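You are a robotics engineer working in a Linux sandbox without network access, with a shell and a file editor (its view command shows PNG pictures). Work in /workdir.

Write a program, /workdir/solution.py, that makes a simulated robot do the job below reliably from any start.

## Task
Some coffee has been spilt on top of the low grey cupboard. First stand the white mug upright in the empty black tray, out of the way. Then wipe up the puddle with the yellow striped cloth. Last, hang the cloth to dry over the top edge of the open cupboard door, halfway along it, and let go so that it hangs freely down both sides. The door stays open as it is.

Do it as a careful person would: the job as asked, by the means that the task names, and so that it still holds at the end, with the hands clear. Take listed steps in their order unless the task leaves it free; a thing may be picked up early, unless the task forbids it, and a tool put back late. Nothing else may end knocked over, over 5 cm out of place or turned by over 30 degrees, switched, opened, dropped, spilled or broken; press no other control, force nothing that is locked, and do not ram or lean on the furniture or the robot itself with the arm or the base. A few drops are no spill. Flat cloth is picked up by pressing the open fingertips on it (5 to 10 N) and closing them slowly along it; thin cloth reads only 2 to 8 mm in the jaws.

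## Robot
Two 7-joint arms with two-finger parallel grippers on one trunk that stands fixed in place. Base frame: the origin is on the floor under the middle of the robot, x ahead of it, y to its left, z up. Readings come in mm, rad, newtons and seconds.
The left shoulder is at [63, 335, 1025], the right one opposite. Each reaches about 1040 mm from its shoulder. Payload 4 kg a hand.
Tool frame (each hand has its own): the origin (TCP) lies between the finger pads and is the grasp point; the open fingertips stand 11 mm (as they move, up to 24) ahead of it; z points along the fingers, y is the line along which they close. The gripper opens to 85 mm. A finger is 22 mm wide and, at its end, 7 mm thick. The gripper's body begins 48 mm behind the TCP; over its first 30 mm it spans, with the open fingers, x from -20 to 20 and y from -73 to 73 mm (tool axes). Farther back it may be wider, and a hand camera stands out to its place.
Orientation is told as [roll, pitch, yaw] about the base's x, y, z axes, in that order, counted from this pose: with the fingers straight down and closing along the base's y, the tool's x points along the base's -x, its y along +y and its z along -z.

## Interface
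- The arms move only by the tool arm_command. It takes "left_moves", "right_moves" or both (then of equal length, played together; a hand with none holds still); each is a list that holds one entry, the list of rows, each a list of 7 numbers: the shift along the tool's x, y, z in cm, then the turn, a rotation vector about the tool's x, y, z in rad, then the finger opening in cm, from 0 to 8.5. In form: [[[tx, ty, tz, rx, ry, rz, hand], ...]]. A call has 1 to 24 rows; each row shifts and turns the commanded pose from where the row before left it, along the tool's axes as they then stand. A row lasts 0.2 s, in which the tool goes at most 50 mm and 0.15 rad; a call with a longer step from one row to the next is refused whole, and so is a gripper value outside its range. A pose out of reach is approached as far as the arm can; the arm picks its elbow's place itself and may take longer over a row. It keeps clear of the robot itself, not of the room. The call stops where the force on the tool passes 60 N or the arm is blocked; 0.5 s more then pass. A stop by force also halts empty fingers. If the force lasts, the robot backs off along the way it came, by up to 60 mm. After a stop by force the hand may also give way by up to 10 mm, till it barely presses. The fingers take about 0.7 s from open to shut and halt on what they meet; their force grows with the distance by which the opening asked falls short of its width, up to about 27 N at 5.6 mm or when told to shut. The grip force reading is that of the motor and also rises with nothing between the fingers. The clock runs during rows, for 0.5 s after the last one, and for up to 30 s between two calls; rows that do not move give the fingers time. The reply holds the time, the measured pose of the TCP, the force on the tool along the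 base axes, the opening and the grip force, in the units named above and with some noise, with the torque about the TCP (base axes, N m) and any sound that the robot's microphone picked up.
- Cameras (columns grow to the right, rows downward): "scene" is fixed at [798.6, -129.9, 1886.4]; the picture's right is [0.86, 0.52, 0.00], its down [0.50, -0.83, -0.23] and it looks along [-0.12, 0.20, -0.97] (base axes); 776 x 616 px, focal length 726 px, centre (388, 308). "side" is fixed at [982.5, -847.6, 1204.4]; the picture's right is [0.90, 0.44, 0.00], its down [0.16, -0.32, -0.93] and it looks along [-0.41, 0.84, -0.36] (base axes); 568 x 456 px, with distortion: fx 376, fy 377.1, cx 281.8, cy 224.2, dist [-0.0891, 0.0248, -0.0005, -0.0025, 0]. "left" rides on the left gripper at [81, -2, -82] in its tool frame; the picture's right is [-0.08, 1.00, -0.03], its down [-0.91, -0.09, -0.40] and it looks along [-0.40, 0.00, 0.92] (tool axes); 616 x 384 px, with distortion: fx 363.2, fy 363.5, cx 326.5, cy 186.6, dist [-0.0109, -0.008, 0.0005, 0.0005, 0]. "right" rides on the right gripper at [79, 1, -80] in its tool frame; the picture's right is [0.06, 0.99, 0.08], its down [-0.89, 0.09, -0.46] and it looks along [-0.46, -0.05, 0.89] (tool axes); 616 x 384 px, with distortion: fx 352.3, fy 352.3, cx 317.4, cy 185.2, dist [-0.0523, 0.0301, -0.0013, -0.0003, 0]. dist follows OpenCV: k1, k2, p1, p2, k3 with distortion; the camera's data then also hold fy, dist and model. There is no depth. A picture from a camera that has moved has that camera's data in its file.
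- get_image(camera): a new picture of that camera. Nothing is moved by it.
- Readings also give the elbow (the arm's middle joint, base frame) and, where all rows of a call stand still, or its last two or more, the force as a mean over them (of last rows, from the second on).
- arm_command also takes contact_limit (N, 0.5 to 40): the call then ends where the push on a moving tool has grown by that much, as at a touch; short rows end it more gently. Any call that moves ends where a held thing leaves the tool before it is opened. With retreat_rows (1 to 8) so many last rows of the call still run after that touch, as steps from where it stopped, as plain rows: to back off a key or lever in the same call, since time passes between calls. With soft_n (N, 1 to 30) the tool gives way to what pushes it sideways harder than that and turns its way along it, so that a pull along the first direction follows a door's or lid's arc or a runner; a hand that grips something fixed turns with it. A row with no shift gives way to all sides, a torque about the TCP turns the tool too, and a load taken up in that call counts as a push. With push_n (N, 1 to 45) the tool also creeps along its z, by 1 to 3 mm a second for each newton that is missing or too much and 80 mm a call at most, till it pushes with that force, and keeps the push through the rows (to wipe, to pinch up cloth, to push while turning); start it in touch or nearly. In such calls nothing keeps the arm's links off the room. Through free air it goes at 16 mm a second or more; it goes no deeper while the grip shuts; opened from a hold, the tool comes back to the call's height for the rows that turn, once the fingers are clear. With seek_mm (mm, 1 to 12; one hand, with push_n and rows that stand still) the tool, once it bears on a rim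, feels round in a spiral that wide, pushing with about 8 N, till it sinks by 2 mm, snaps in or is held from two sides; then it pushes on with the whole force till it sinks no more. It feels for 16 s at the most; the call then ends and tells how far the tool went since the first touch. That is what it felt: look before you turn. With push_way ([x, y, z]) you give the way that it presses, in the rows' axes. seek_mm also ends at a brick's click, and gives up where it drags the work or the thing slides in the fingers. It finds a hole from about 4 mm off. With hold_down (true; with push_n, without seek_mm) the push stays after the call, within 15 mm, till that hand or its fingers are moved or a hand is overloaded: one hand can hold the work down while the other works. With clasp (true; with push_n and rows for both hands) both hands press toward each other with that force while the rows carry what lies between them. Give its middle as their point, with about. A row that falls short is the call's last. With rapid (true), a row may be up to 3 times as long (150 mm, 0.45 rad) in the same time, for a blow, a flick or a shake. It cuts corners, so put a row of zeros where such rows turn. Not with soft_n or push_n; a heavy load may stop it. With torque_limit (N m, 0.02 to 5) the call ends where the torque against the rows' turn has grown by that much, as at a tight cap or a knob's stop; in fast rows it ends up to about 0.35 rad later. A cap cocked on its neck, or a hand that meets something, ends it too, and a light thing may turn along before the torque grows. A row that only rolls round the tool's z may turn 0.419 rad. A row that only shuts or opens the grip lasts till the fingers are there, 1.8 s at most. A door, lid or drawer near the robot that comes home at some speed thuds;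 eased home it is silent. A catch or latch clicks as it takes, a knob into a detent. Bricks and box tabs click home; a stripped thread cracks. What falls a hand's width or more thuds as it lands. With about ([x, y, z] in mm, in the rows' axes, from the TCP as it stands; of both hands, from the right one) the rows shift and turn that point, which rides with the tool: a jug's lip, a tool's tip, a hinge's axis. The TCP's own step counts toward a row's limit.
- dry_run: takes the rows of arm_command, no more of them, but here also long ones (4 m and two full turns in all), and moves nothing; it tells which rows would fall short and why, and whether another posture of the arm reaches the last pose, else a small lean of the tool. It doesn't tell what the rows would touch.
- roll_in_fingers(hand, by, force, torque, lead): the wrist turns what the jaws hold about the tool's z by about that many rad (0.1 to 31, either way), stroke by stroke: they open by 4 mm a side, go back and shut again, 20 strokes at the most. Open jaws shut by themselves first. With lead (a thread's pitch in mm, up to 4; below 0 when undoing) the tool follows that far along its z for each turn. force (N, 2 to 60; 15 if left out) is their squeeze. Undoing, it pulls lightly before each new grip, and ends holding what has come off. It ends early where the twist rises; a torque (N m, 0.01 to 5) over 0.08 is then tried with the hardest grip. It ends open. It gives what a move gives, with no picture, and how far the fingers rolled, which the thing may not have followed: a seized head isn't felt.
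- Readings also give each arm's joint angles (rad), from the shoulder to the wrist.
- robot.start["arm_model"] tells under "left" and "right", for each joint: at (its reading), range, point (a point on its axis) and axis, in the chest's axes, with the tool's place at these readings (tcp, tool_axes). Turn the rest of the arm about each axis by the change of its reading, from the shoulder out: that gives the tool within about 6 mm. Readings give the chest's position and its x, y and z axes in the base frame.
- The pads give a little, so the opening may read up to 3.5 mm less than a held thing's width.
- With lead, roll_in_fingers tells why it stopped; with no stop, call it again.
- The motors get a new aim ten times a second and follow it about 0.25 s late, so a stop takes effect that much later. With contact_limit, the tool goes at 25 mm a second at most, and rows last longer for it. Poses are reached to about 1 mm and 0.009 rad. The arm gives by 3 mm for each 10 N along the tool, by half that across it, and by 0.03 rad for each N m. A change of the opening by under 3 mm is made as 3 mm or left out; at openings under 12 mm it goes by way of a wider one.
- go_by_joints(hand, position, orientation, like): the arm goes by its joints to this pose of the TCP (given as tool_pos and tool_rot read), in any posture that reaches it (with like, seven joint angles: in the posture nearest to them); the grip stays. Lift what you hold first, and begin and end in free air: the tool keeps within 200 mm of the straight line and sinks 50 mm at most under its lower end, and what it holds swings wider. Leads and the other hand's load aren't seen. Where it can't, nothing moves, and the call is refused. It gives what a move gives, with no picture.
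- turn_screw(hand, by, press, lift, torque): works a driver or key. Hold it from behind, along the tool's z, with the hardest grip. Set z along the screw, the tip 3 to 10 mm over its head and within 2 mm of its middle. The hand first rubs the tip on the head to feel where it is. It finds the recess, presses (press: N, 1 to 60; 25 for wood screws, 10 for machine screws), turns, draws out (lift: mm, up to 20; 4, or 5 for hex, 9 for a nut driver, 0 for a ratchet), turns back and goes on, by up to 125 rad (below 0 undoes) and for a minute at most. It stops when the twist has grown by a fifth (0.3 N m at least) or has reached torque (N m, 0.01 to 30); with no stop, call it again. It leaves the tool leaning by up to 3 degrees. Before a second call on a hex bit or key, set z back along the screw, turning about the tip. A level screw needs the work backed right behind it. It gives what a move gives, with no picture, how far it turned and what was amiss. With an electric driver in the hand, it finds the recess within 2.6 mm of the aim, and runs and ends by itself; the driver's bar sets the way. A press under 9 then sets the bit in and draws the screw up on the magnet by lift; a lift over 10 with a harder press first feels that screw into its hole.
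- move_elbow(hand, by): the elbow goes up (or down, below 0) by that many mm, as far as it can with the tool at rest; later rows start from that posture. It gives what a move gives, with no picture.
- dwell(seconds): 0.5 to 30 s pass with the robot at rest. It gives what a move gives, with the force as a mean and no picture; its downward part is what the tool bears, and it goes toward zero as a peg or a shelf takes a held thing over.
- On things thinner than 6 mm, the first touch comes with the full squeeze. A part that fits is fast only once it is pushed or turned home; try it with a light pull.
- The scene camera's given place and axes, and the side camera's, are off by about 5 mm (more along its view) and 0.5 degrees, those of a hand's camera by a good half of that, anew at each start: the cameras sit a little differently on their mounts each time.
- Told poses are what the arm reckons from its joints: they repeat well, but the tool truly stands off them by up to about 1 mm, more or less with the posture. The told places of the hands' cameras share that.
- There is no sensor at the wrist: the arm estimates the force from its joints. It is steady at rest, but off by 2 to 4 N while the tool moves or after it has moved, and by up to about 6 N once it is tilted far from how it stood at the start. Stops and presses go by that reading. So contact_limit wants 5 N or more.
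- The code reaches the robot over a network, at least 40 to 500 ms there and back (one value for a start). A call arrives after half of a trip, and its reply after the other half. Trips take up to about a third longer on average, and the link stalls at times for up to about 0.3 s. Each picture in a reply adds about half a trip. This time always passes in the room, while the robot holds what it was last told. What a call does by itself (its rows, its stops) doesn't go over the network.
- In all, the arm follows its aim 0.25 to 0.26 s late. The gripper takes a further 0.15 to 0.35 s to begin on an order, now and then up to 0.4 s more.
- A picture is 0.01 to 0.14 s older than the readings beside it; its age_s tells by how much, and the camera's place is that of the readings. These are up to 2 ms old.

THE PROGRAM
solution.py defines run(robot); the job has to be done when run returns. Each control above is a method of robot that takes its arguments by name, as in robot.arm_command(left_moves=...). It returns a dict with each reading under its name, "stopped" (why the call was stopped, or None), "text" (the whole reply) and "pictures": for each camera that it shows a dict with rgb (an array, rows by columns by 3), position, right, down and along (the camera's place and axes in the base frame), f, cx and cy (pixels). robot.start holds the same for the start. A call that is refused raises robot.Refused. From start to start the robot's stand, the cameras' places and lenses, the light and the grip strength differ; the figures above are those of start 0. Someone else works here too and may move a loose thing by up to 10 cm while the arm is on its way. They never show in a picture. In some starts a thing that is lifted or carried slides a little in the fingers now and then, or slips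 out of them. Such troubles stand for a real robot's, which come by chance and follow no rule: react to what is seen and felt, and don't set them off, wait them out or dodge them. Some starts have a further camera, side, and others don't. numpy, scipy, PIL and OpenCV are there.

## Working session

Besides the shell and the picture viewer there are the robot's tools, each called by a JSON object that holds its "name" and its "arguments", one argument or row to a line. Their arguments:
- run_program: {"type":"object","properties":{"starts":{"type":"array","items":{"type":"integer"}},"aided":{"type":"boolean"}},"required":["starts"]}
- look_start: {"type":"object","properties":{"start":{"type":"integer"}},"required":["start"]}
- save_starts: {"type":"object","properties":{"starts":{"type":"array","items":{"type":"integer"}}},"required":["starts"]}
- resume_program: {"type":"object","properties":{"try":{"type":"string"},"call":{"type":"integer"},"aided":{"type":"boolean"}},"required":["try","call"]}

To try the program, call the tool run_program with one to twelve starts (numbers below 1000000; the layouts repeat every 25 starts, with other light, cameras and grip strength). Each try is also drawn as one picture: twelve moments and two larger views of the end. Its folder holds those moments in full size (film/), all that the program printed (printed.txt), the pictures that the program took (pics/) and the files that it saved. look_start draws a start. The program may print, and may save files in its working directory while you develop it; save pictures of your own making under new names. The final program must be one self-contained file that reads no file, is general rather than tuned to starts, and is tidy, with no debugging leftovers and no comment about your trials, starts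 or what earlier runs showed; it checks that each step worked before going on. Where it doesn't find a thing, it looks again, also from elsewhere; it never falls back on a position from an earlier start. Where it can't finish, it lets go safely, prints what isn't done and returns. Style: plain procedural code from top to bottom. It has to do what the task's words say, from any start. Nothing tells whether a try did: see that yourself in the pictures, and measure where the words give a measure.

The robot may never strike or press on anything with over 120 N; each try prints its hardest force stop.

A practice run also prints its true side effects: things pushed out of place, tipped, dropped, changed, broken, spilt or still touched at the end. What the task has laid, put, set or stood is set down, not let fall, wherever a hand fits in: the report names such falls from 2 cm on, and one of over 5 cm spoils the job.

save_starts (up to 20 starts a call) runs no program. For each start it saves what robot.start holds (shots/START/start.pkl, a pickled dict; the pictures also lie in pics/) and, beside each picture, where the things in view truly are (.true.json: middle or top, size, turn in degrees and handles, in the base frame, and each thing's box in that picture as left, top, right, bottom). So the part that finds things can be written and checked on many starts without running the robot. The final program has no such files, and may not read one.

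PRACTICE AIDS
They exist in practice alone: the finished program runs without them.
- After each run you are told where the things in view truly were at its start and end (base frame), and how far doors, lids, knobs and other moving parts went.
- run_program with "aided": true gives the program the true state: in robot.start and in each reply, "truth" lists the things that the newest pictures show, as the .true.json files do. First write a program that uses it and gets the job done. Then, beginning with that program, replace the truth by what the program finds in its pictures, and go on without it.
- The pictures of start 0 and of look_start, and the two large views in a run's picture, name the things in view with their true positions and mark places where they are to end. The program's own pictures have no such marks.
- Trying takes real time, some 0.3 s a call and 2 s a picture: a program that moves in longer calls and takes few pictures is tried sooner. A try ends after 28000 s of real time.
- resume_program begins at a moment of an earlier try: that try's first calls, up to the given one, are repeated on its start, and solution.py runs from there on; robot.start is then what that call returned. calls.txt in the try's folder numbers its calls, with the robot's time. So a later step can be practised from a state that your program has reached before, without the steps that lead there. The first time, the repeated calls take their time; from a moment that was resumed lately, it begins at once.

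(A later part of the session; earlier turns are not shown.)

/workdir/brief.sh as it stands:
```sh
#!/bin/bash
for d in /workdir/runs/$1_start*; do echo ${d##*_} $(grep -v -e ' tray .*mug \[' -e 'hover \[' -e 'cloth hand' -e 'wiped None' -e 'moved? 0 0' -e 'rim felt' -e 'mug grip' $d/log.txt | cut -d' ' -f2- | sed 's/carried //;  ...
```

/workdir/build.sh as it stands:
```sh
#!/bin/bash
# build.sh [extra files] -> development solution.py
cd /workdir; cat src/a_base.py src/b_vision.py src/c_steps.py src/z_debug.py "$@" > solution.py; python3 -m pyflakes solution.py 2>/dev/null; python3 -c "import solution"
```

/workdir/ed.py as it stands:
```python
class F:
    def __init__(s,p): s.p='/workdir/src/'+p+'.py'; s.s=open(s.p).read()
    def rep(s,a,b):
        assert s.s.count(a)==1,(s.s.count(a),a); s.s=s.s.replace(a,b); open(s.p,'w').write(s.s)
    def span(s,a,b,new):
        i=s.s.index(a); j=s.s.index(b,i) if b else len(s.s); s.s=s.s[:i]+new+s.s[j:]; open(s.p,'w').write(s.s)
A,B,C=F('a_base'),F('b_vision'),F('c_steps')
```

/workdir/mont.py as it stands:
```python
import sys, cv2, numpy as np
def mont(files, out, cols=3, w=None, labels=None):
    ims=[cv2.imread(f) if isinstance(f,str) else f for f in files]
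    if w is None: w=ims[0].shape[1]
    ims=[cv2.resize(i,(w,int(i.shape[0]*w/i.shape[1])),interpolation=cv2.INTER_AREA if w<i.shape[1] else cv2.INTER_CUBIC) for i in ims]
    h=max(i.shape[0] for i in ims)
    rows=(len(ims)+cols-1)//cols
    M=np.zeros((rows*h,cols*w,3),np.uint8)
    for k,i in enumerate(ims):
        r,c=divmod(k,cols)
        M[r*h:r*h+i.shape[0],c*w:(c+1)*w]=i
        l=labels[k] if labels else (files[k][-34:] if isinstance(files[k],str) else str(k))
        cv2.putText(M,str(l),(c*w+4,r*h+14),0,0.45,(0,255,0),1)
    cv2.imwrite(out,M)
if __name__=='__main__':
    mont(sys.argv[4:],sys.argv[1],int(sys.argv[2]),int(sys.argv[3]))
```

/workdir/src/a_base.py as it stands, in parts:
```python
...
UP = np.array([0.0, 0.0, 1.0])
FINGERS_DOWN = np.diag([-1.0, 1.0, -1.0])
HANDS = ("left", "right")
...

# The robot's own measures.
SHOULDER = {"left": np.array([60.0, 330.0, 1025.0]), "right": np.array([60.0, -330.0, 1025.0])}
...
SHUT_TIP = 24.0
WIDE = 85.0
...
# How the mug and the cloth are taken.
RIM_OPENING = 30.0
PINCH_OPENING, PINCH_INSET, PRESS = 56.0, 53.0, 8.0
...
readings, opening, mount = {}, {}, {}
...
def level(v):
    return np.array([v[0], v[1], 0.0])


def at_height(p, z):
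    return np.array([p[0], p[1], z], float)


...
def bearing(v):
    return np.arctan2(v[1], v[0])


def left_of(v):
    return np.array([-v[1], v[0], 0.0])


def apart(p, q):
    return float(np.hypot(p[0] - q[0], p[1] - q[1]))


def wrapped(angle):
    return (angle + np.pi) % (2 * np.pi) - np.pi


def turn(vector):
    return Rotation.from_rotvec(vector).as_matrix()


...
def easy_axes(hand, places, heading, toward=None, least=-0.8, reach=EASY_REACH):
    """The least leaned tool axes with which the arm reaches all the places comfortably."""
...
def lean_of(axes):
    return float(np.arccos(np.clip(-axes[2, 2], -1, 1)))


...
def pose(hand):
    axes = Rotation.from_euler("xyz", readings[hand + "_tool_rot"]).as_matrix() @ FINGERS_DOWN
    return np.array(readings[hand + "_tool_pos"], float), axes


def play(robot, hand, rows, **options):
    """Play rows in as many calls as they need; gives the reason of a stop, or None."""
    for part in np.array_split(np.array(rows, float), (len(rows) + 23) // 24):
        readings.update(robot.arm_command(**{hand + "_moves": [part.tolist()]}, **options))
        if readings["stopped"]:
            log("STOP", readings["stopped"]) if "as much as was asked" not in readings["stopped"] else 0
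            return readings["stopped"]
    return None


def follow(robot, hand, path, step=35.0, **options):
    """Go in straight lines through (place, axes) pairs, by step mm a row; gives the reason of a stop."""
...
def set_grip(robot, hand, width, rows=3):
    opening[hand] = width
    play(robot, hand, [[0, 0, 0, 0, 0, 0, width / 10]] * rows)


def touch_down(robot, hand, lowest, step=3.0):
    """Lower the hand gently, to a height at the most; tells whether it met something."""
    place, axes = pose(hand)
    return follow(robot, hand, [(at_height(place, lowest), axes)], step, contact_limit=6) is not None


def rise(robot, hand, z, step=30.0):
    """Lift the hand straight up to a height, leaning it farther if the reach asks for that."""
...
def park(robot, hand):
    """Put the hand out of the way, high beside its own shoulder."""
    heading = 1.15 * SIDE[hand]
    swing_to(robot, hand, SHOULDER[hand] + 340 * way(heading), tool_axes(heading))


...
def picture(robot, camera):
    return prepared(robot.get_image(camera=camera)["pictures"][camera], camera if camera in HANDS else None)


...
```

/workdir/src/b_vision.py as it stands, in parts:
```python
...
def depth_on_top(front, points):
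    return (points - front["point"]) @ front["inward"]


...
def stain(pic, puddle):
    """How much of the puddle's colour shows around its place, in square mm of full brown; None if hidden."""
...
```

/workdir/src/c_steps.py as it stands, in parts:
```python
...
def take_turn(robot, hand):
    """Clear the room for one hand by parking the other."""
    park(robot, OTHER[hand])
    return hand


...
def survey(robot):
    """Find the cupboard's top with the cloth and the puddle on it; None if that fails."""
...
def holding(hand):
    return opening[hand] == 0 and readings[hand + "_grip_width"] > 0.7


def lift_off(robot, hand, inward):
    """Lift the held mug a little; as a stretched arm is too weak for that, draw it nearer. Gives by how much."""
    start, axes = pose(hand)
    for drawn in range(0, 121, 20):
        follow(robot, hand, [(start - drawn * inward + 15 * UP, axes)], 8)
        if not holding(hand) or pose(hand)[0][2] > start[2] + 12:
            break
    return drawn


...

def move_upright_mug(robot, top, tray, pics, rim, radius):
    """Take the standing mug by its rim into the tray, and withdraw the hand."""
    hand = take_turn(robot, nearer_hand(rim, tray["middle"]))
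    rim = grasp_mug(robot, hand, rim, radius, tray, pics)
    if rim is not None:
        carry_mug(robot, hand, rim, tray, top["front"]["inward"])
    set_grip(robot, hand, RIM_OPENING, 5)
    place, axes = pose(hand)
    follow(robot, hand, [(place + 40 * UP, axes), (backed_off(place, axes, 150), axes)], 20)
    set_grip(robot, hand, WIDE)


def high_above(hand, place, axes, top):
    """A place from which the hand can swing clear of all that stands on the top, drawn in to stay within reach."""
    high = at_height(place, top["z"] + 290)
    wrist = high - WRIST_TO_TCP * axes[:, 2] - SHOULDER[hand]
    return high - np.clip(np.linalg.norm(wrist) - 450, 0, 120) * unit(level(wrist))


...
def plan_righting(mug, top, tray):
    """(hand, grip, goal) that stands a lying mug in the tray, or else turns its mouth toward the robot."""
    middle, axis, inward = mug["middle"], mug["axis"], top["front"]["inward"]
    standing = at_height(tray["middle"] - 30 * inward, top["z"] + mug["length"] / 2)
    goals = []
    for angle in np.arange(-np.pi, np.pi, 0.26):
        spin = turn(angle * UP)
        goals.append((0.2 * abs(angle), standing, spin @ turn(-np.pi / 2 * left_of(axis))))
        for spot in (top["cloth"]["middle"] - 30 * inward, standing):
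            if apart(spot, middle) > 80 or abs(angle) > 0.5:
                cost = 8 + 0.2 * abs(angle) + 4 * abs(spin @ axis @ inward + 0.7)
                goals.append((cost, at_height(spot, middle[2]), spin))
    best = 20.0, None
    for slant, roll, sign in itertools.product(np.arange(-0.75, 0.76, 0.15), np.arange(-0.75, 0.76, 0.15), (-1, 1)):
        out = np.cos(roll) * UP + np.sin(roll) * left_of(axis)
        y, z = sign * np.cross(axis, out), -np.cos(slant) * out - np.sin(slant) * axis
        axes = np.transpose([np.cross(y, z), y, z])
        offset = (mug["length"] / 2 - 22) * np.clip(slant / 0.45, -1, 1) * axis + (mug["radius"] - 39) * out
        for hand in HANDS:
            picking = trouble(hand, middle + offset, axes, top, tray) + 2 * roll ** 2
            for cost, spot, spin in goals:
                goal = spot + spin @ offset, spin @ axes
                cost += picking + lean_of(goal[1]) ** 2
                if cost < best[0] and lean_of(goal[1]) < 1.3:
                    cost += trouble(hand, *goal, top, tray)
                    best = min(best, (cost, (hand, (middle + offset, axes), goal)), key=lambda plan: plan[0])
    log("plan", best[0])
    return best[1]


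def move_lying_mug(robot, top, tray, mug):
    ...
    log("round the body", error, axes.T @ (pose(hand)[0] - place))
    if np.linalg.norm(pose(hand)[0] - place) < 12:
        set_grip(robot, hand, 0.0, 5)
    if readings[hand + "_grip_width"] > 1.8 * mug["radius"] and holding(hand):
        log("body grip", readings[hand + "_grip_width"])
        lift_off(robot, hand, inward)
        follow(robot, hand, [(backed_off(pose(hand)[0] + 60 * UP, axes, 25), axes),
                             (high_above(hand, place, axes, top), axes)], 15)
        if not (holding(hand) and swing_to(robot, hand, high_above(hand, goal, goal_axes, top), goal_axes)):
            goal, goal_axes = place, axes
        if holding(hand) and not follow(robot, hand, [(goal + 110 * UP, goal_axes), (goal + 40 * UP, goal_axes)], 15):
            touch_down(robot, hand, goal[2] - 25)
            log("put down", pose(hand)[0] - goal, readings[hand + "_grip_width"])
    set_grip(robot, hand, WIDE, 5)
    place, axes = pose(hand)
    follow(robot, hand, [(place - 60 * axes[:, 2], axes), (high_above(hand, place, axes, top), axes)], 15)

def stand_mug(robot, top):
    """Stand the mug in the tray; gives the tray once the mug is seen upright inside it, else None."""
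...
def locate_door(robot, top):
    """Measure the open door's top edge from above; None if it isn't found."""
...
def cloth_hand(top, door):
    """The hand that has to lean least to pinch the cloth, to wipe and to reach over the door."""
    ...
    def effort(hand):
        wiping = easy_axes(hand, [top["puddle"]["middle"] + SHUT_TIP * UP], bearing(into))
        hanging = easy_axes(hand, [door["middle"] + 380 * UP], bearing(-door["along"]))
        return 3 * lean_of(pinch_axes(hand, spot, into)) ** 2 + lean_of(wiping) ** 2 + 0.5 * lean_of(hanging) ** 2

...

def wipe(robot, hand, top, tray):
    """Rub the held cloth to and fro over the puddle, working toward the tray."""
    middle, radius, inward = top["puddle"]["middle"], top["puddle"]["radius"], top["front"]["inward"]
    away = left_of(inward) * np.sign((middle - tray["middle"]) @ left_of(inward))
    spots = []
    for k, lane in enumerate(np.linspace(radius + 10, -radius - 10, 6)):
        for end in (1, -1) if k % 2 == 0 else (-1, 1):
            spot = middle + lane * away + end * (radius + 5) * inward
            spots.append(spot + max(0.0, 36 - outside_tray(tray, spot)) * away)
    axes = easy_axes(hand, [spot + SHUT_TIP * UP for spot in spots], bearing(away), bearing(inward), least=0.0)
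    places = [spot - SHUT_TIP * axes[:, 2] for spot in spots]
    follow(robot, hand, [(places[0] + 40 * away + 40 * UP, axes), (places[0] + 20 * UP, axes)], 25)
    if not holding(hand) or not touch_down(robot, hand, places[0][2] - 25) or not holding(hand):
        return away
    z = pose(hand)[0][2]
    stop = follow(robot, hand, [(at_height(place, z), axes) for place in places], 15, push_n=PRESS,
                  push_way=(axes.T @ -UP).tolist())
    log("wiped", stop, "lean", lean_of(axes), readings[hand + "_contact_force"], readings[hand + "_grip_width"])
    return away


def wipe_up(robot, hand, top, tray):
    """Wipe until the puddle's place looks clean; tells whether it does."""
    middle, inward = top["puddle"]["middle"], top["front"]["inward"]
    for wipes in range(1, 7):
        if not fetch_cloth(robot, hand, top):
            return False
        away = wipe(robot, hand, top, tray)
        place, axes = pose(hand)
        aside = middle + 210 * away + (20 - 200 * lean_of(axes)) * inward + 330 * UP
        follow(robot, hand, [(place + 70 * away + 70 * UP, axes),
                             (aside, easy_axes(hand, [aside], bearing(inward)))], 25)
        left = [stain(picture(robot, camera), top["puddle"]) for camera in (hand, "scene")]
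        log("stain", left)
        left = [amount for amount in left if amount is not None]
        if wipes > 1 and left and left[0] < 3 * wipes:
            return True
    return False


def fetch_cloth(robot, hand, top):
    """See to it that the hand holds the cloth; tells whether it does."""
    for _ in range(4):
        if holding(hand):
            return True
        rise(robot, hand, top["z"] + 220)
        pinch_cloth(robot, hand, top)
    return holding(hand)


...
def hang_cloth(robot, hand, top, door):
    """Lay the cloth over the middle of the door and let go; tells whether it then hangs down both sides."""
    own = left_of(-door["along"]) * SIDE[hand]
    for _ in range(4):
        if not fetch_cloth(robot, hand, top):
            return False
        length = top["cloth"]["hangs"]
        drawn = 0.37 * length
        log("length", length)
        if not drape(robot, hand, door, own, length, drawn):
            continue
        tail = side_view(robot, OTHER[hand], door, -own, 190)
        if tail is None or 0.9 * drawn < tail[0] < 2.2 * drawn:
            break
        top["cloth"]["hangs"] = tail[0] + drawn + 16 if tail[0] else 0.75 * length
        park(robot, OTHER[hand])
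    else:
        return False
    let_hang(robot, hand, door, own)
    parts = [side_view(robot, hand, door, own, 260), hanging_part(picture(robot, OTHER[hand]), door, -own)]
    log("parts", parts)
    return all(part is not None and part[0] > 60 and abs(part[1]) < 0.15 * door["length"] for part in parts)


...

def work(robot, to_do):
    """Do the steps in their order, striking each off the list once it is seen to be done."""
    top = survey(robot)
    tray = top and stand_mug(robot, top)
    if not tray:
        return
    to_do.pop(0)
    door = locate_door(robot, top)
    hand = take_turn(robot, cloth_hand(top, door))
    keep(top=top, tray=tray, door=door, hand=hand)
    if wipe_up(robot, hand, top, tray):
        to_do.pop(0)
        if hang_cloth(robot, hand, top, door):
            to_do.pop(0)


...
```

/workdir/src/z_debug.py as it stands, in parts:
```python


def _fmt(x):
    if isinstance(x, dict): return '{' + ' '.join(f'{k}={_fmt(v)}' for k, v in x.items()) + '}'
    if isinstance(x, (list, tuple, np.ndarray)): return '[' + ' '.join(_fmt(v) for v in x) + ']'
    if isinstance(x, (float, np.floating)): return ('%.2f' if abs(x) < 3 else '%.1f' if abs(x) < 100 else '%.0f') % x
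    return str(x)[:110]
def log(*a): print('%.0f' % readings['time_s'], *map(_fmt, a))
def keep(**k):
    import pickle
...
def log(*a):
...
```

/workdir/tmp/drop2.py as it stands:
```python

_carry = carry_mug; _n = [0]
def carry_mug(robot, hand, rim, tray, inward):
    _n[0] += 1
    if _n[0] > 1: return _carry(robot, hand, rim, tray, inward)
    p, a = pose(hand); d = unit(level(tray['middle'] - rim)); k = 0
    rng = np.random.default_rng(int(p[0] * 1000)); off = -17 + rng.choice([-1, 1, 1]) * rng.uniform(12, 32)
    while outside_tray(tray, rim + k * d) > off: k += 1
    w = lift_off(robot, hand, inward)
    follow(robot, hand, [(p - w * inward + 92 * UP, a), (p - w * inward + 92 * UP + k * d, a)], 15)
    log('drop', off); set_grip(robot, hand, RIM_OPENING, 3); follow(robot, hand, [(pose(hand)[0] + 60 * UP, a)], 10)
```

View /workdir/tmp/m.png

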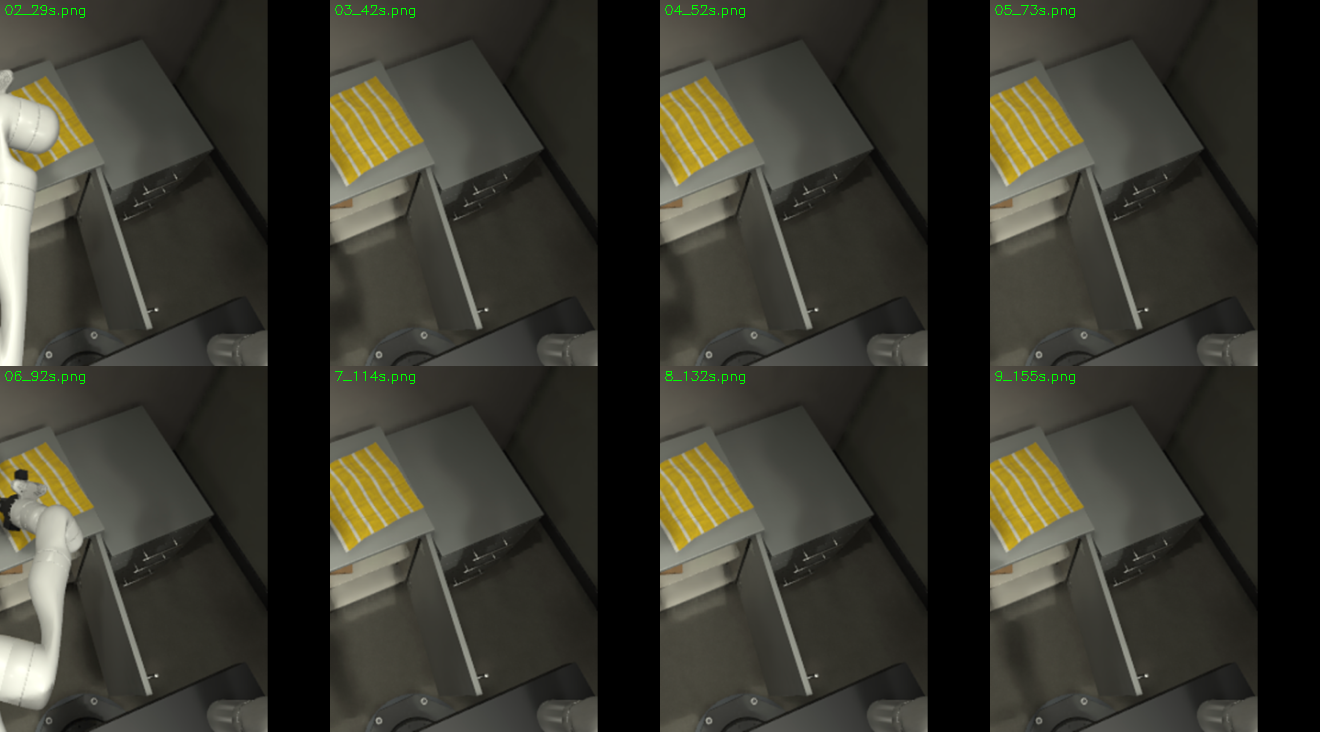

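```bash
cd /workdir && python3 - <<'E'
from ed import *
C.span('def lift_off(','def move_upright_mug','''def lift_mug(robot, hand, inward):
    """Lift the held mug above the tray's wall, drawing it nearer while the stretched arm is too weak for it."""
    start, axes = pose(hand)
    stages = [(15 * UP, 8), (MUG_LIFT * UP - 25 * level(axes[:, 2]), 15)]
    drawn = 0
    while stages and holding(hand) and drawn <= 140:
        lift, step = stages[0]
        follow(robot, hand, [(start + lift - drawn * inward, axes)], step)
        if pose(hand)[0][2] > start[2] + 0.9 * lift[2] - 2:
            stages.pop(0)
        else:
            drawn += 20
    log("lifted", drawn, pose(hand)[0][2] - start[2])
    return holding(hand) and not stages


def carry_mug(robot, hand, rim, tray, inward):
    """Take the held mug over the tray's wall and lower it until it stands; if it gets caught, put it back."""
    start, axes = pose(hand)
    if lift_mug(robot, hand, inward):
        lifted = at_height(pose(hand)[0], start[2] + MUG_LIFT)
        target = at_height(tray["middle"] - min(10 + apart(lifted, start) / 2, 60) * inward, rim[2])
        spin = turn(wrapped(bearing(target - SHOULDER[hand]) - bearing(rim - SHOULDER[hand])) * UP)
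        caught = (follow(robot, hand, [(target + spin @ (start - rim) + MUG_LIFT * UP, spin @ axes)], 20)
                  or touch_down(robot, hand, start[2] + 40, 5.0))
        log("carried", caught, readings[hand + "_grip_width"])
        if caught and holding(hand):
            follow(robot, hand, [(at_height(pose(hand)[0], lifted[2] + 15), pose(hand)[1]), (lifted, axes)], 15)
    if holding(hand):
        touch_down(robot, hand, start[2] - 10, 2.5)
        log("set down", pose(hand)[0][2] - start[2])


''')
A.rep('RIM_OPENING = 30.0','RIM_OPENING, MUG_LIFT = 30.0, 92.0')
C.span('        lift_off(robot, hand, inward)\n','        if not (holding(hand) and swing_to','''        if lift_mug(robot, hand, inward):
            follow(robot, hand, [(high_above(hand, place, axes, top), axes)], 15)
''')
C.rep('best = 20.0','best = 24.0')
C.span('def work(robot, to_do):',None,'''def lay_cloth_down(robot, hand, top):
    """Put a cloth that is still in the hand back on the top."""
    spot = top["cloth"]["middle"] + SHUT_TIP * UP
    heading = bearing(top["front"]["inward"])
    rise(robot, hand, top["z"] + 380)
    follow(robot, hand, [(spot + up * UP, easy_axes(hand, [spot + up * UP], heading)) for up in (380, 70)], 25)
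    touch_down(robot, hand, spot[2] + 10)
    set_grip(robot, hand, WIDE)


def work(robot, to_do):
    """Do the steps in their order, striking each off the list once it is seen to be done."""
    top = survey(robot)
    tray = top and stand_mug(robot, top)
    if not tray:
        return
    to_do.remove(MUG_STEP)
    door = locate_door(robot, top)
    hand = take_turn(robot, cloth_hand(top, door))
    keep(top=top, tray=tray, door=door, hand=hand)
    if wipe_up(robot, hand, top, tray):
        to_do.remove(WIPE_STEP)
        if door and hang_cloth(robot, hand, top, door):
            to_do.remove(HANG_STEP)
    if holding(hand):
        lay_cloth_down(robot, hand, top)
    rise(robot, hand, top["z"] + 200)


def run(robot):
    readings.update(robot.start)
    for hand in HANDS:
        place, axes = pose(hand)
        pic = robot.start["pictures"][hand]
        mount[hand] = axes.T @ (pic["position"] - place), axes.T @ pic["along"]
        opening[hand] = WIDE
    to_do = [MUG_STEP, WIPE_STEP, HANG_STEP]
    for hand in HANDS:
        park(robot, hand)
    work(robot, to_do)
    for hand in HANDS:
        park(robot, hand)
    print("Not done: " + "; ".join(to_do) if to_do else "All three steps are done.")
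''')
C.rep('''        hanging = easy_axes(hand, [door["middle"] + 380 * UP], bearing(-door["along"]))
''','''        hanging = easy_axes(hand, [door["middle"] + 380 * UP], bearing(-door["along"])) if door else FINGERS_DOWN
''')
A.rep('''# The robot's own measures.''','''MUG_STEP, WIPE_STEP, HANG_STEP = "stand the mug in the tray", "wipe up the puddle", "hang the cloth over the door"

# The robot's own measures.''')
A.rep('''        readings.update(robot.arm_command(**{hand + "_moves": [part.tolist()]}, **options))
''','''        try:
            readings.update(robot.arm_command(**{hand + "_moves": [part.tolist()]}, **options))
        except robot.Refused as refusal:
            log("REFUSED ROWS", str(refusal))
            return f"refused: {refusal}"
''')
E
sed -i 's/w = lift_off(robot, hand, inward)/lift_mug(robot, hand, inward); w = (p - pose(hand)[0]) @ inward/' tmp/drop2.py; ./build.sh
```

```text
(no output)
```

{"name": "run_program", "arguments": {
  "starts": [100,64,4,113,105,110,112,106]
}}

```text
start 100: the program ran to its end; ended at 241 s after 90 calls; force stops 0; side effects: none; picture: runs/037_start100/film.png
truly, at the start (base frame, mm): mug middle [1006.0, 141.0, 776.0], turned 12.0 degrees; tray top [885.0, 358.0, 731.0], turned -87.0 degrees; dish cloth middle [897.0, -103.0, 727.0], its own corners [[714.0, 22.0, 728.0], [771.0, -275.0, 728.0], [1071.0, -224.0, 728.0], [1013.0, 73.0, 728.0]], 100% lying open
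truly, at the end (base frame, mm): mug middle [887.0, 368.0, 779.0], turned 32.0 degrees; tray top [885.0, 358.0, 731.0], turned -87.0 degrees; dish cloth middle [422.0, -223.0, 650.0], its own corners [[371.0, -171.0, 536.0], [424.0, -251.0, 641.0], [337.0, -235.0, 533.0], [454.0, -285.0, 642.0]], 15% lying open
truly, parts that move: right low cupboard door turns from 0 (shut) to 108 (open) degrees: 80.4 at the start, 80.4 to 80.4 on the way, 80.4 at the end
All three steps are done.

start 64: the program ran to its end; ended at 268 s after 81 calls; force stops 0; side effects: none; picture: runs/037_start64/film.png
truly, at the start (base frame, mm): mug middle [790.0, -105.0, 783.0], turned 9.0 degrees; tray top [694.0, 105.0, 740.0], turned -89.0 degrees; dish cloth middle [685.0, -356.0, 737.0], its own corners [[508.0, -223.0, 737.0], [551.0, -523.0, 738.0], [853.0, -485.0, 737.0], [809.0, -185.0, 737.0]], 100% lying open; letter tray middle [694.0, 105.0, 767.0], turned -89.0 degrees
truly, at the end (base frame, mm): mug middle [702.0, 119.0, 786.0], turned 30.0 degrees; tray top [695.0, 105.0, 740.0], turned -89.0 degrees; dish cloth middle [248.0, -486.0, 654.0], its own corners [[221.0, -504.0, 545.0], [222.0, -475.0, 622.0], [182.0, -451.0, 524.0], [223.0, -476.0, 617.0]], 12% lying open
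truly, parts that move: right low cupboard door turns from 0 (shut) to 108 (open) degrees: 90 at the start, 90 to 90 on the way, 90 at the end; top drawer unit drawer slides from 0 (shut) to 455 (open) mm: 0 at the start, 0 to 0 on the way, 0 at the end
All three steps are done.

start 4: the program ran to its end; ended at 224 s after 80 calls; force stops 0; side effects: none; picture: runs/037_start4/film.png
truly, at the start (base frame, mm): mug middle [850.0, -59.0, 775.0], turned 8.0 degrees; tray top [748.0, 169.0, 729.0], turned -90.0 degrees; dish cloth middle [736.0, -291.0, 725.0], its own corners [[559.0, -157.0, 726.0], [601.0, -457.0, 726.0], [903.0, -420.0, 726.0], [861.0, -121.0, 726.0]], 100% lying open; letter tray middle [748.0, 169.0, 755.0], turned -90.0 degrees; smeared printout middle [711.0, 471.0, 725.0], its own corners [[560.0, 572.0, 725.0], [565.0, 362.0, 725.0], [862.0, 369.0, 725.0], [857.0, 579.0, 725.0]], 100% lying open
truly, at the end (base frame, mm): mug middle [756.0, 188.0, 778.0], turned 29.0 degrees; tray top [748.0, 170.0, 729.0], turned -90.0 degrees; dish cloth middle [264.0, -507.0, 649.0], its own corners [[211.0, -571.0, 537.0], [282.0, -451.0, 646.0], [231.0, -507.0, 523.0], [239.0, -483.0, 644.0]], 15% lying open
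truly, parts that move: right low cupboard door turns from 0 (shut) to 108 (open) degrees: 107.2 at the start, 107.2 to 107.2 on the way, 107.2 at the end; top drawer unit drawer slides from 0 (shut) to 455 (open) mm: 0 at the start, 0 to 0 on the way, 0 at the end
All three steps are done.

start 113: the program ran to its end; ended at 252 s after 79 calls; force stops 0; side effects: none; picture: runs/037_start113/film.png
truly, at the start (base frame, mm): mug middle [1011.0, 166.0, 782.0], turned -9.0 degrees; tray top [893.0, 386.0, 742.0], turned -84.0 degrees; dish cloth middle [928.0, -73.0, 738.0], its own corners [[739.0, 42.0, 739.0], [811.0, -252.0, 739.0], [1108.0, -185.0, 739.0], [1035.0, 109.0, 739.0]], 100% lying open; letter tray middle [893.0, 386.0, 771.0], turned -84.0 degrees
truly, at the end (base frame, mm): mug middle [904.0, 394.0, 786.0], turned 7.0 degrees; tray top [893.0, 386.0, 742.0], turned -84.0 degrees; dish cloth middle [464.0, -227.0, 652.0], its own corners [[424.0, -198.0, 546.0], [408.0, -231.0, 627.0], [434.0, -247.0, 511.0], [414.0, -224.0, 608.0]], 9% lying open
truly, parts that move: right low cupboard door turns from 0 (shut) to 108 (open) degrees: 81.7 at the start, 81.7 to 81.7 on the way, 81.7 at the end
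All three steps are done.

start 105: the program ran to its end; ended at 246 s after 89 calls; force stops 0; side effects: none; picture: runs/037_start105/film.png
truly, at the start (base frame, mm): mug middle [933.0, 9.0, 777.0], turned 0.0 degrees; tray top [819.0, 231.0, 737.0], turned -88.0 degrees; dish cloth middle [822.0, -230.0, 733.0], its own corners [[641.0, -102.0, 733.0], [693.0, -400.0, 734.0], [993.0, -354.0, 733.0], [942.0, -56.0, 733.0]], 100% lying open; letter tray middle [819.0, 231.0, 766.0], turned -88.0 degrees
truly, at the end (base frame, mm): mug middle [829.0, 239.0, 781.0], turned 13.0 degrees; tray top [819.0, 231.0, 737.0], turned -88.0 degrees; dish cloth middle [348.0, -441.0, 649.0], its own corners [[323.0, -467.0, 548.0], [318.0, -448.0, 617.0], [371.0, -393.0, 514.0], [329.0, -439.0, 603.0]], 9% lying open
truly, parts that move: right low cupboard door turns from 0 (shut) to 108 (open) degrees: 104.4 at the start, 104.4 to 104.4 on the way, 104.4 at the end; top drawer unit drawer slides from 0 (shut) to 455 (open) mm: 0 at the start, 0 to 0 on the way, 0 at the end
All three steps are done.

start 110: the program ran to its end; ended at 237 s after 79 calls; force stops 0; side effects: none; picture: runs/037_start110/film.png
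truly, at the start (base frame, mm): mug middle [554.0, 613.0, 775.0], turned 34.0 degrees; tray top [307.0, 680.0, 734.0], turned -38.0 degrees; dish cloth middle [662.0, 385.0, 730.0], its own corners [[447.0, 330.0, 730.0], [708.0, 177.0, 731.0], [867.0, 436.0, 730.0], [605.0, 589.0, 730.0]], 100% lying open; letter tray middle [307.0, 680.0, 762.0], turned -38.0 degrees
truly, at the end (base frame, mm): mug middle [305.0, 693.0, 779.0], turned 57.0 degrees; dish cloth middle [453.0, -61.0, 654.0], its own corners [[407.0, -76.0, 541.0], [461.0, -95.0, 644.0], [417.0, -142.0, 533.0], [449.0, -89.0, 632.0]], 13% lying open; letter tray middle [307.0, 680.0, 762.0], turned -38.0 degrees; smeared printout middle [48.0, 838.0, 730.0], its own corners [[-125.0, 782.0, 730.0], [43.0, 656.0, 730.0], [221.0, 893.0, 730.0], [53.0, 1019.0, 730.0]], 100% lying open
truly, parts that move: right low cupboard door turns from 0 (shut) to 108 (open) degrees: 83.5 at the start, 83.5 to 83.5 on the way, 83.5 at the end
All three steps are done.

start 112: the program ran to its end; ended at 221 s after 78 calls; force stops 0; side effects: none; picture: runs/037_start112/film.png
truly, at the start (base frame, mm): mug middle [852.0, -125.0, 783.0], turned 0.0 degrees; tray top [767.0, 92.0, 737.0], turned -93.0 degrees; dish cloth middle [725.0, -367.0, 733.0], its own corners [[557.0, -221.0, 733.0], [579.0, -523.0, 734.0], [882.0, -507.0, 733.0], [860.0, -205.0, 733.0]], 100% lying open; letter tray middle [767.0, 92.0, 766.0], turned -93.0 degrees
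truly, at the end (base frame, mm): mug middle [782.0, 104.0, 787.0], turned 14.0 degrees; dish cloth middle [247.0, -497.0, 656.0], its own corners [[199.0, -512.0, 555.0], [243.0, -482.0, 633.0], [315.0, -472.0, 524.0], [254.0, -469.0, 627.0]], 13% lying open
truly, parts that move: right low cupboard door turns from 0 (shut) to 108 (open) degrees: 96.6 at the start, 96.6 to 96.6 on the way, 96.6 at the end; top drawer unit drawer slides from 0 (shut) to 455 (open) mm: 0 at the start, 0 to 0 on the way, 0 at the end
All three steps are done.

start 106: the program ran to its end; ended at 227 s after 85 calls; force stops 0; side effects: none; picture: runs/037_start106/film.png
truly, at the start (base frame, mm): mug middle [576.0, 558.0, 790.0], turned 43.0 degrees; tray top [346.0, 647.0, 742.0], turned -43.0 degrees; dish cloth middle [671.0, 320.0, 739.0], its own corners [[451.0, 285.0, 739.0], [697.0, 108.0, 739.0], [879.0, 352.0, 739.0], [634.0, 528.0, 739.0]], 100% lying open; letter tray middle [346.0, 647.0, 771.0], turned -43.0 degrees
truly, at the end (base frame, mm): mug middle [346.0, 663.0, 794.0], turned 74.0 degrees; tray top [346.0, 647.0, 742.0], turned -43.0 degrees; dish cloth middle [420.0, -105.0, 661.0], its own corners [[383.0, -115.0, 542.0], [372.0, -170.0, 646.0], [426.0, -131.0, 533.0], [443.0, -134.0, 634.0]], 12% lying open; letter tray middle [346.0, 647.0, 771.0], turned -43.0 degrees; smeared printout middle [103.0, 829.0, 739.0], its own corners [[-75.0, 790.0, 739.0], [80.0, 648.0, 739.0], [280.0, 868.0, 738.0], [125.0, 1009.0, 739.0]], 100% lying open; copier plug middle [332.0, 1056.0, 908.0], turned -45.0 degrees
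truly, parts that move: right low cupboard door turns from 0 (shut) to 108 (open) degrees: 84.1 at the start, 84.1 to 84.1 on the way, 84.1 at the end
All three steps are done.
```

```bash
cd /workdir && ./brief.sh 037 | sed 's/righting[^|]*|//g; s/lying \[[^]]*\]/ly/g' | cut -c1-900
```

```text
start100 hover None|lifted 0 91.4| 8.4|set down 3.8|L512}|pi 0.28 dz -21.2 1.90 53.8|stain [None 46.5]|stain [0.00 0.00]|length 316|dr 0.10 1.90|sv [177 25.9]|sv [165 -1.42]|parts [[165 -1.42] [177 26.5]]|
start105 hover None|lifted 0 92.9| 8.7|set down 4.1|L514}|cloth moved? 3 0|pi 0.00 dz -7.0 2.50 5.2|stain [16.0 15.1]|stain [0.00 0.00]|length 312|dr 0.10 2.50|sv [216 5.4]|sv [147 12.7]|parts [[147 12.7] [222 9.1]]|
start106 lifted 0 91.2| 7.1|set down 4.0|L514}|pi 0.00 dz -10.1 1.90 72.5|stain [None None]|stain [0.00 0.00]|length 320|dr 0.00 1.90|sv [168 0.32]|sv [138 2.92]|parts [[138 2.92] [168 0.27]]|
start110 lifted 0 92.6| 7.1|set down 4.3|L508}|pi 0.00 dz -11.2 2.10 52.6|stain [347 298]|stain [0.00 0.00]|length 320|dr 0.00 2.10|sv [204 15.2]|sv [147 4.6]|parts [[147 4.6] [198 15.3]]|
start112 lifted 0 91.9| 8.2|set down 6.7|L514}|pi 0.00 dz -8.2 2.00 78.9|stain [26.7 81.5]|stain [0.00 0.00]|length 318|dr 0.36 2.00|sv [189 -12.1]|sv [159 -8.8]|parts [[159 -8.8] [189 -12.1]]|
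start113 lifted 0 92.2| 8.4|set down 4.0|REFUSED left [199 640 1025] it found no way there; nothing moved |L520}|pi 0.34 dz -12.8 1.90 74.0|stain [None 113]|stain [None 0.00]|length 322|dr 0.20 1.90|sv [192 -5.9]|sv [141 -1.98]|parts [[141 -1.98] [189 -9.7]]|
start4 lifted 0 92.7| 8.9|set down 3.5|L518}|pi 0.00 dz -2.45 2.20 7.9|stain [0.00 0.00]|stain [0.00 0.00]|length 331|dr 0.34 2.20|sv [147 14.1]|sv [153 -3.6]|parts [[153 -3.6] [147 14.0]]|
start64 lifted 0 91.9| 8.1|set down 6.6|L506}|pi 0.00 dz -7.1 1.90 17.5|stain [35.8 27.2]|stain [0.00 0.00]|length 320|dr 0.36 1.90|sv [201 -35.6]|sv [150 -34.4]|parts [[150 -34.4] [198 -33.9]]|
```

```bash
cd /workdir && python3 - <<'E'
from ed import *
C.span('def wipe_up(','def fetch_cloth','''def coffee_left(robot, hand, top, away):
    """Lift the cloth aside and look at the puddle's place: how much coffee shows there, or None without a view."""
    middle, inward = top["puddle"]["middle"], top["front"]["inward"]
    place, axes = pose(hand)
    path = [(place + 70 * away + 70 * UP, axes)]
    for offset in (210 * away + 330 * UP, 330 * away + 390 * UP):
        aside = middle + offset + (20 - 200 * lean_of(axes)) * inward
        follow(robot, hand, path + [(aside, easy_axes(hand, [aside], bearing(inward)))], 25)
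        path = []
        amounts = [stain(picture(robot, camera), top["puddle"]) for camera in (hand, "scene")]
        log("stain", amounts)
        if amounts != [None, None]:
            return np.mean([amount for amount in amounts if amount is not None])
    return None


def wipe_up(robot, hand, top, tray):
    """Wipe at least twice, and on until the puddle's place looks clean; tells whether it does."""
    along = left_of(top["front"]["inward"])
    away = along * np.sign((top["puddle"]["middle"] - tray["middle"]) @ along)
    for wipes in range(1, 7):
        if not fetch_cloth(robot, hand, top):
            return False
        wipe(robot, hand, top, tray, away)
        amount = coffee_left(robot, hand, top, away)
        if wipes > 1 and amount is not None and amount < 1.5 * wipes ** 2:
            return True
    return False


''')
C.rep('def wipe(robot, hand, top, tray):','def wipe(robot, hand, top, tray, away):')
C.rep('''    away = left_of(inward) * np.sign((middle - tray["middle"]) @ left_of(inward))
''','')
C.rep('''not holding(hand):
        return away
''','''not holding(hand):
        return
''')
C.rep('''_grip_width"])
    return away
''','''_grip_width"])
''')
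C.rep('drawn = 0.37 * length','drawn = 0.39 * length')
E
cat > tmp/drop3.py <<'E'

_cl = coffee_left; _n = [0]
def coffee_left(robot, hand, top, away):
    r = _cl(robot, hand, top, away); _n[0] += 1
    if _n[0] == 1 + int(top['z']) % 2:
        p, a = pose(hand); q = p + max(0, 140 - depth_on_top(top['front'], p)) * top['front']['inward'] - 60 * UP
        follow(robot, hand, [(q, easy_axes(hand, [q], bearing(top['front']['inward'])))])
        log('drop'); set_grip(robot, hand, 30., 6); set_grip(robot, hand, 0., 4)
    return r
E
./build.sh tmp/drop3.py
```

```text
(no output)
```

{"name": "run_program", "arguments": {
  "starts": [102,104,108,125],
  "aided": true
}}

```text
start 102: the program ran to its end; ended at 306 s after 106 calls; force stops 0; side effects: none; picture: runs/038_start102/film.png
truly, at the start (base frame, mm): mug middle [590.0, 594.0, 782.0], turned 55.0 degrees; tray top [368.0, 688.0, 737.0], turned -45.0 degrees; dish cloth middle [684.0, 353.0, 734.0], its own corners [[464.0, 323.0, 734.0], [705.0, 140.0, 734.0], [894.0, 379.0, 734.0], [653.0, 562.0, 734.0]], 100% lying open; letter tray middle [368.0, 688.0, 765.0], turned -45.0 degrees
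truly, at the end (base frame, mm): mug middle [361.0, 713.0, 786.0], turned 83.0 degrees; dish cloth middle [597.0, 354.0, 749.0], its own corners [[511.0, 310.0, 743.0], [619.0, 325.0, 734.0], [598.0, 378.0, 734.0], [587.0, 332.0, 737.0]], 18% lying open; letter tray middle [368.0, 688.0, 765.0], turned -45.0 degrees; smeared printout middle [129.0, 875.0, 733.0], its own corners [[-49.0, 841.0, 734.0], [102.0, 695.0, 734.0], [308.0, 910.0, 733.0], [156.0, 1055.0, 733.0]], 100% lying open
Not done: hang the cloth over the door

start 104: the program ran to its end; ended at 232 s after 100 calls; force stops 0; side effects: none; picture: runs/038_start104/film.png
truly, at the start (base frame, mm): mug middle [850.0, -59.0, 775.0], turned 8.0 degrees; tray top [748.0, 169.0, 729.0], turned -90.0 degrees; dish cloth middle [736.0, -291.0, 725.0], its own corners [[559.0, -157.0, 726.0], [601.0, -457.0, 726.0], [903.0, -420.0, 726.0], [861.0, -121.0, 726.0]], 100% lying open; letter tray middle [748.0, 169.0, 755.0], turned -90.0 degrees
truly, at the end (base frame, mm): mug middle [755.0, 183.0, 778.0], turned 25.0 degrees; tray top [748.0, 169.0, 729.0], turned -90.0 degrees; dish cloth middle [682.0, -370.0, 741.0], its own corners [[596.0, -308.0, 736.0], [654.0, -347.0, 726.0], [747.0, -324.0, 727.0], [697.0, -362.0, 727.0]], 19% lying open
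truly, parts that move: top drawer unit drawer slides from 0 (shut) to 455 (open) mm: 0 at the start, 0 to 0 on the way, 0 at the end
Not done: wipe up the puddle; hang the cloth over the door

start 108: the program ran to its end; ended at 273 s after 95 calls; force stops 0; side effects: none; picture: runs/038_start108/film.png
truly, at the start (base frame, mm): mug middle [570.0, 587.0, 767.0], turned 27.0 degrees; tray top [348.0, 670.0, 724.0], turned -46.0 degrees; dish cloth middle [660.0, 331.0, 721.0], its own corners [[439.0, 304.0, 721.0], [678.0, 118.0, 722.0], [870.0, 354.0, 721.0], [631.0, 540.0, 721.0]], 100% lying open; letter tray middle [348.0, 670.0, 751.0], turned -46.0 degrees
truly, at the end (base frame, mm): mug middle [344.0, 681.0, 771.0], turned 58.0 degrees; tray top [349.0, 672.0, 724.0], turned -46.0 degrees; dish cloth middle [415.0, -82.0, 669.0], its own corners [[354.0, -92.0, 601.0], [429.0, -93.0, 596.0], [424.0, -23.0, 563.0], [439.0, -70.0, 593.0]], 14% lying open; letter tray middle [349.0, 672.0, 751.0], turned -46.0 degrees; smeared printout middle [112.0, 861.0, 721.0], its own corners [[-67.0, 829.0, 721.0], [83.0, 682.0, 721.0], [291.0, 893.0, 721.0], [141.0, 1041.0, 721.0]], 100% lying open
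truly, parts that move: top drawer unit drawer slides from 0 (shut) to 455 (open) mm: 0 at the start, 0 to 0 on the way, 0 at the end; right low cupboard door turns from 0 (shut) to 108 (open) degrees: 87.1 at the start, 87.1 to 87.1 on the way, 87.1 at the end
All three steps are done.

start 125: the program ran to its end; ended at 274 s after 97 calls; force stops 0; side effects: dish cloth on the floor; picture: runs/038_start125/film.png
truly, at the start (base frame, mm): mug middle [1006.0, 141.0, 776.0], turned 12.0 degrees; tray top [885.0, 358.0, 731.0], turned -87.0 degrees; dish cloth middle [897.0, -103.0, 727.0], its own corners [[714.0, 22.0, 728.0], [771.0, -275.0, 728.0], [1071.0, -224.0, 728.0], [1013.0, 73.0, 728.0]], 100% lying open
truly, at the end (base frame, mm): mug middle [878.0, 363.0, 779.0], turned 26.0 degrees; tray top [885.0, 358.0, 731.0], turned -87.0 degrees; dish cloth middle [403.0, -148.0, 12.0], its own corners [[518.0, -160.0, 4.0], [414.0, -249.0, 7.0], [386.0, -197.0, -2.0], [321.0, -137.0, 6.0]], 21% lying open
truly, parts that move: right low cupboard door turns from 0 (shut) to 108 (open) degrees: 80.4 at the start, 80.4 to 80.4 on the way, 80.4 at the end
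Not done: hang the cloth over the door
```

```bash
cd /workdir && ./brief.sh 038 | sed 's/righting[^|]*|//g; s/lying \[[^]]*\]/ly/g' | cut -c1-900; for s in 102 104 108 125; do ls runs/038_start$s/pics | grep png | tail -12 | tr '\n' ' '; echo; done
```

```text
start102 lifted 0 93.0| 7.6|set down 4.0|L508}|pi 0.00 dz -7.5 2.50 15.3|stain [None None]|stain [None None]|stain [0.00 0.00]|drop|cloth moved? 176 0|cloth moved? 175 0|cloth moved? 168 0|cloth moved? 189 0|
start104 lifted 0 92.9| 8.8|set down 3.8|L526}|pi 0.00 dz -8.0 2.40 7.6|stain [None None]|stain [None None]|drop|cloth moved? 102 0|cloth moved? 140 0|cloth moved? 159 0|cloth moved? 191 0|
start108 lifted 0 92.4| 7.5|set down 4.0|L498}|pi 0.00 dz -8.5 2.00 88.1|stain [None None]|stain [None 0.00]|drop|pi 0.00 dz -10.4 3.2 20.3|stain [0.00 0.00]|length 158|dr 0.00 3.2|sv [105 -32.5]|sv [126 -31.8]|parts [[126 -31.8] [108 -32.8]]|
start125 lifted 20 88.9| 8.7|set down 3.6|L528}|pi 0.32 dz -12.0 1.90 18.6|stain [206 207]|drop|cloth moved? 0 3|pi 0.62 dz -11.4 4.9 44.5|stain [0.00 0.00]|length 115|dr 0.08 4.9|sv [144 16.4]|length 205|dr 0.08 4.9|sv [114 12.6]|sv [0.00 0.00]|parts [[0.00 0.00] [0.00 0.00]]|
078_left.png 079_scene.png 087_left.png 088_scene.png 094_left.png 101_left.png 105_left.png 111_left.png 116_left.png 122_left.png 127_left.png 132_left.png 
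076_right.png 077_scene.png 079_right.png 080_scene.png 087_right.png 093_right.png 097_right.png 103_right.png 108_right.png 113_right.png 118_right.png 124_right.png 
062_left.png 074_left.png 075_scene.png 077_left.png 078_scene.png 085_left.png 091_left.png 102_left.png 103_scene.png 109_right.png 116_left.png 117_right.png 
058_left.png 064_left.png 077_left.png 078_scene.png 085_left.png 091_left.png 102_left.png 103_scene.png 108_right.png 115_right.png 122_left.png 123_right.png 
```

```bash
cd /workdir; python3 mont.py tmp/m.png 3 440 runs/038_start104/pics/{076_right,079_right,087_right}.png runs/038_start102/pics/{078_left,094_left}.png runs/038_start125/pics/085_left.png
```

```text
(no output)
```

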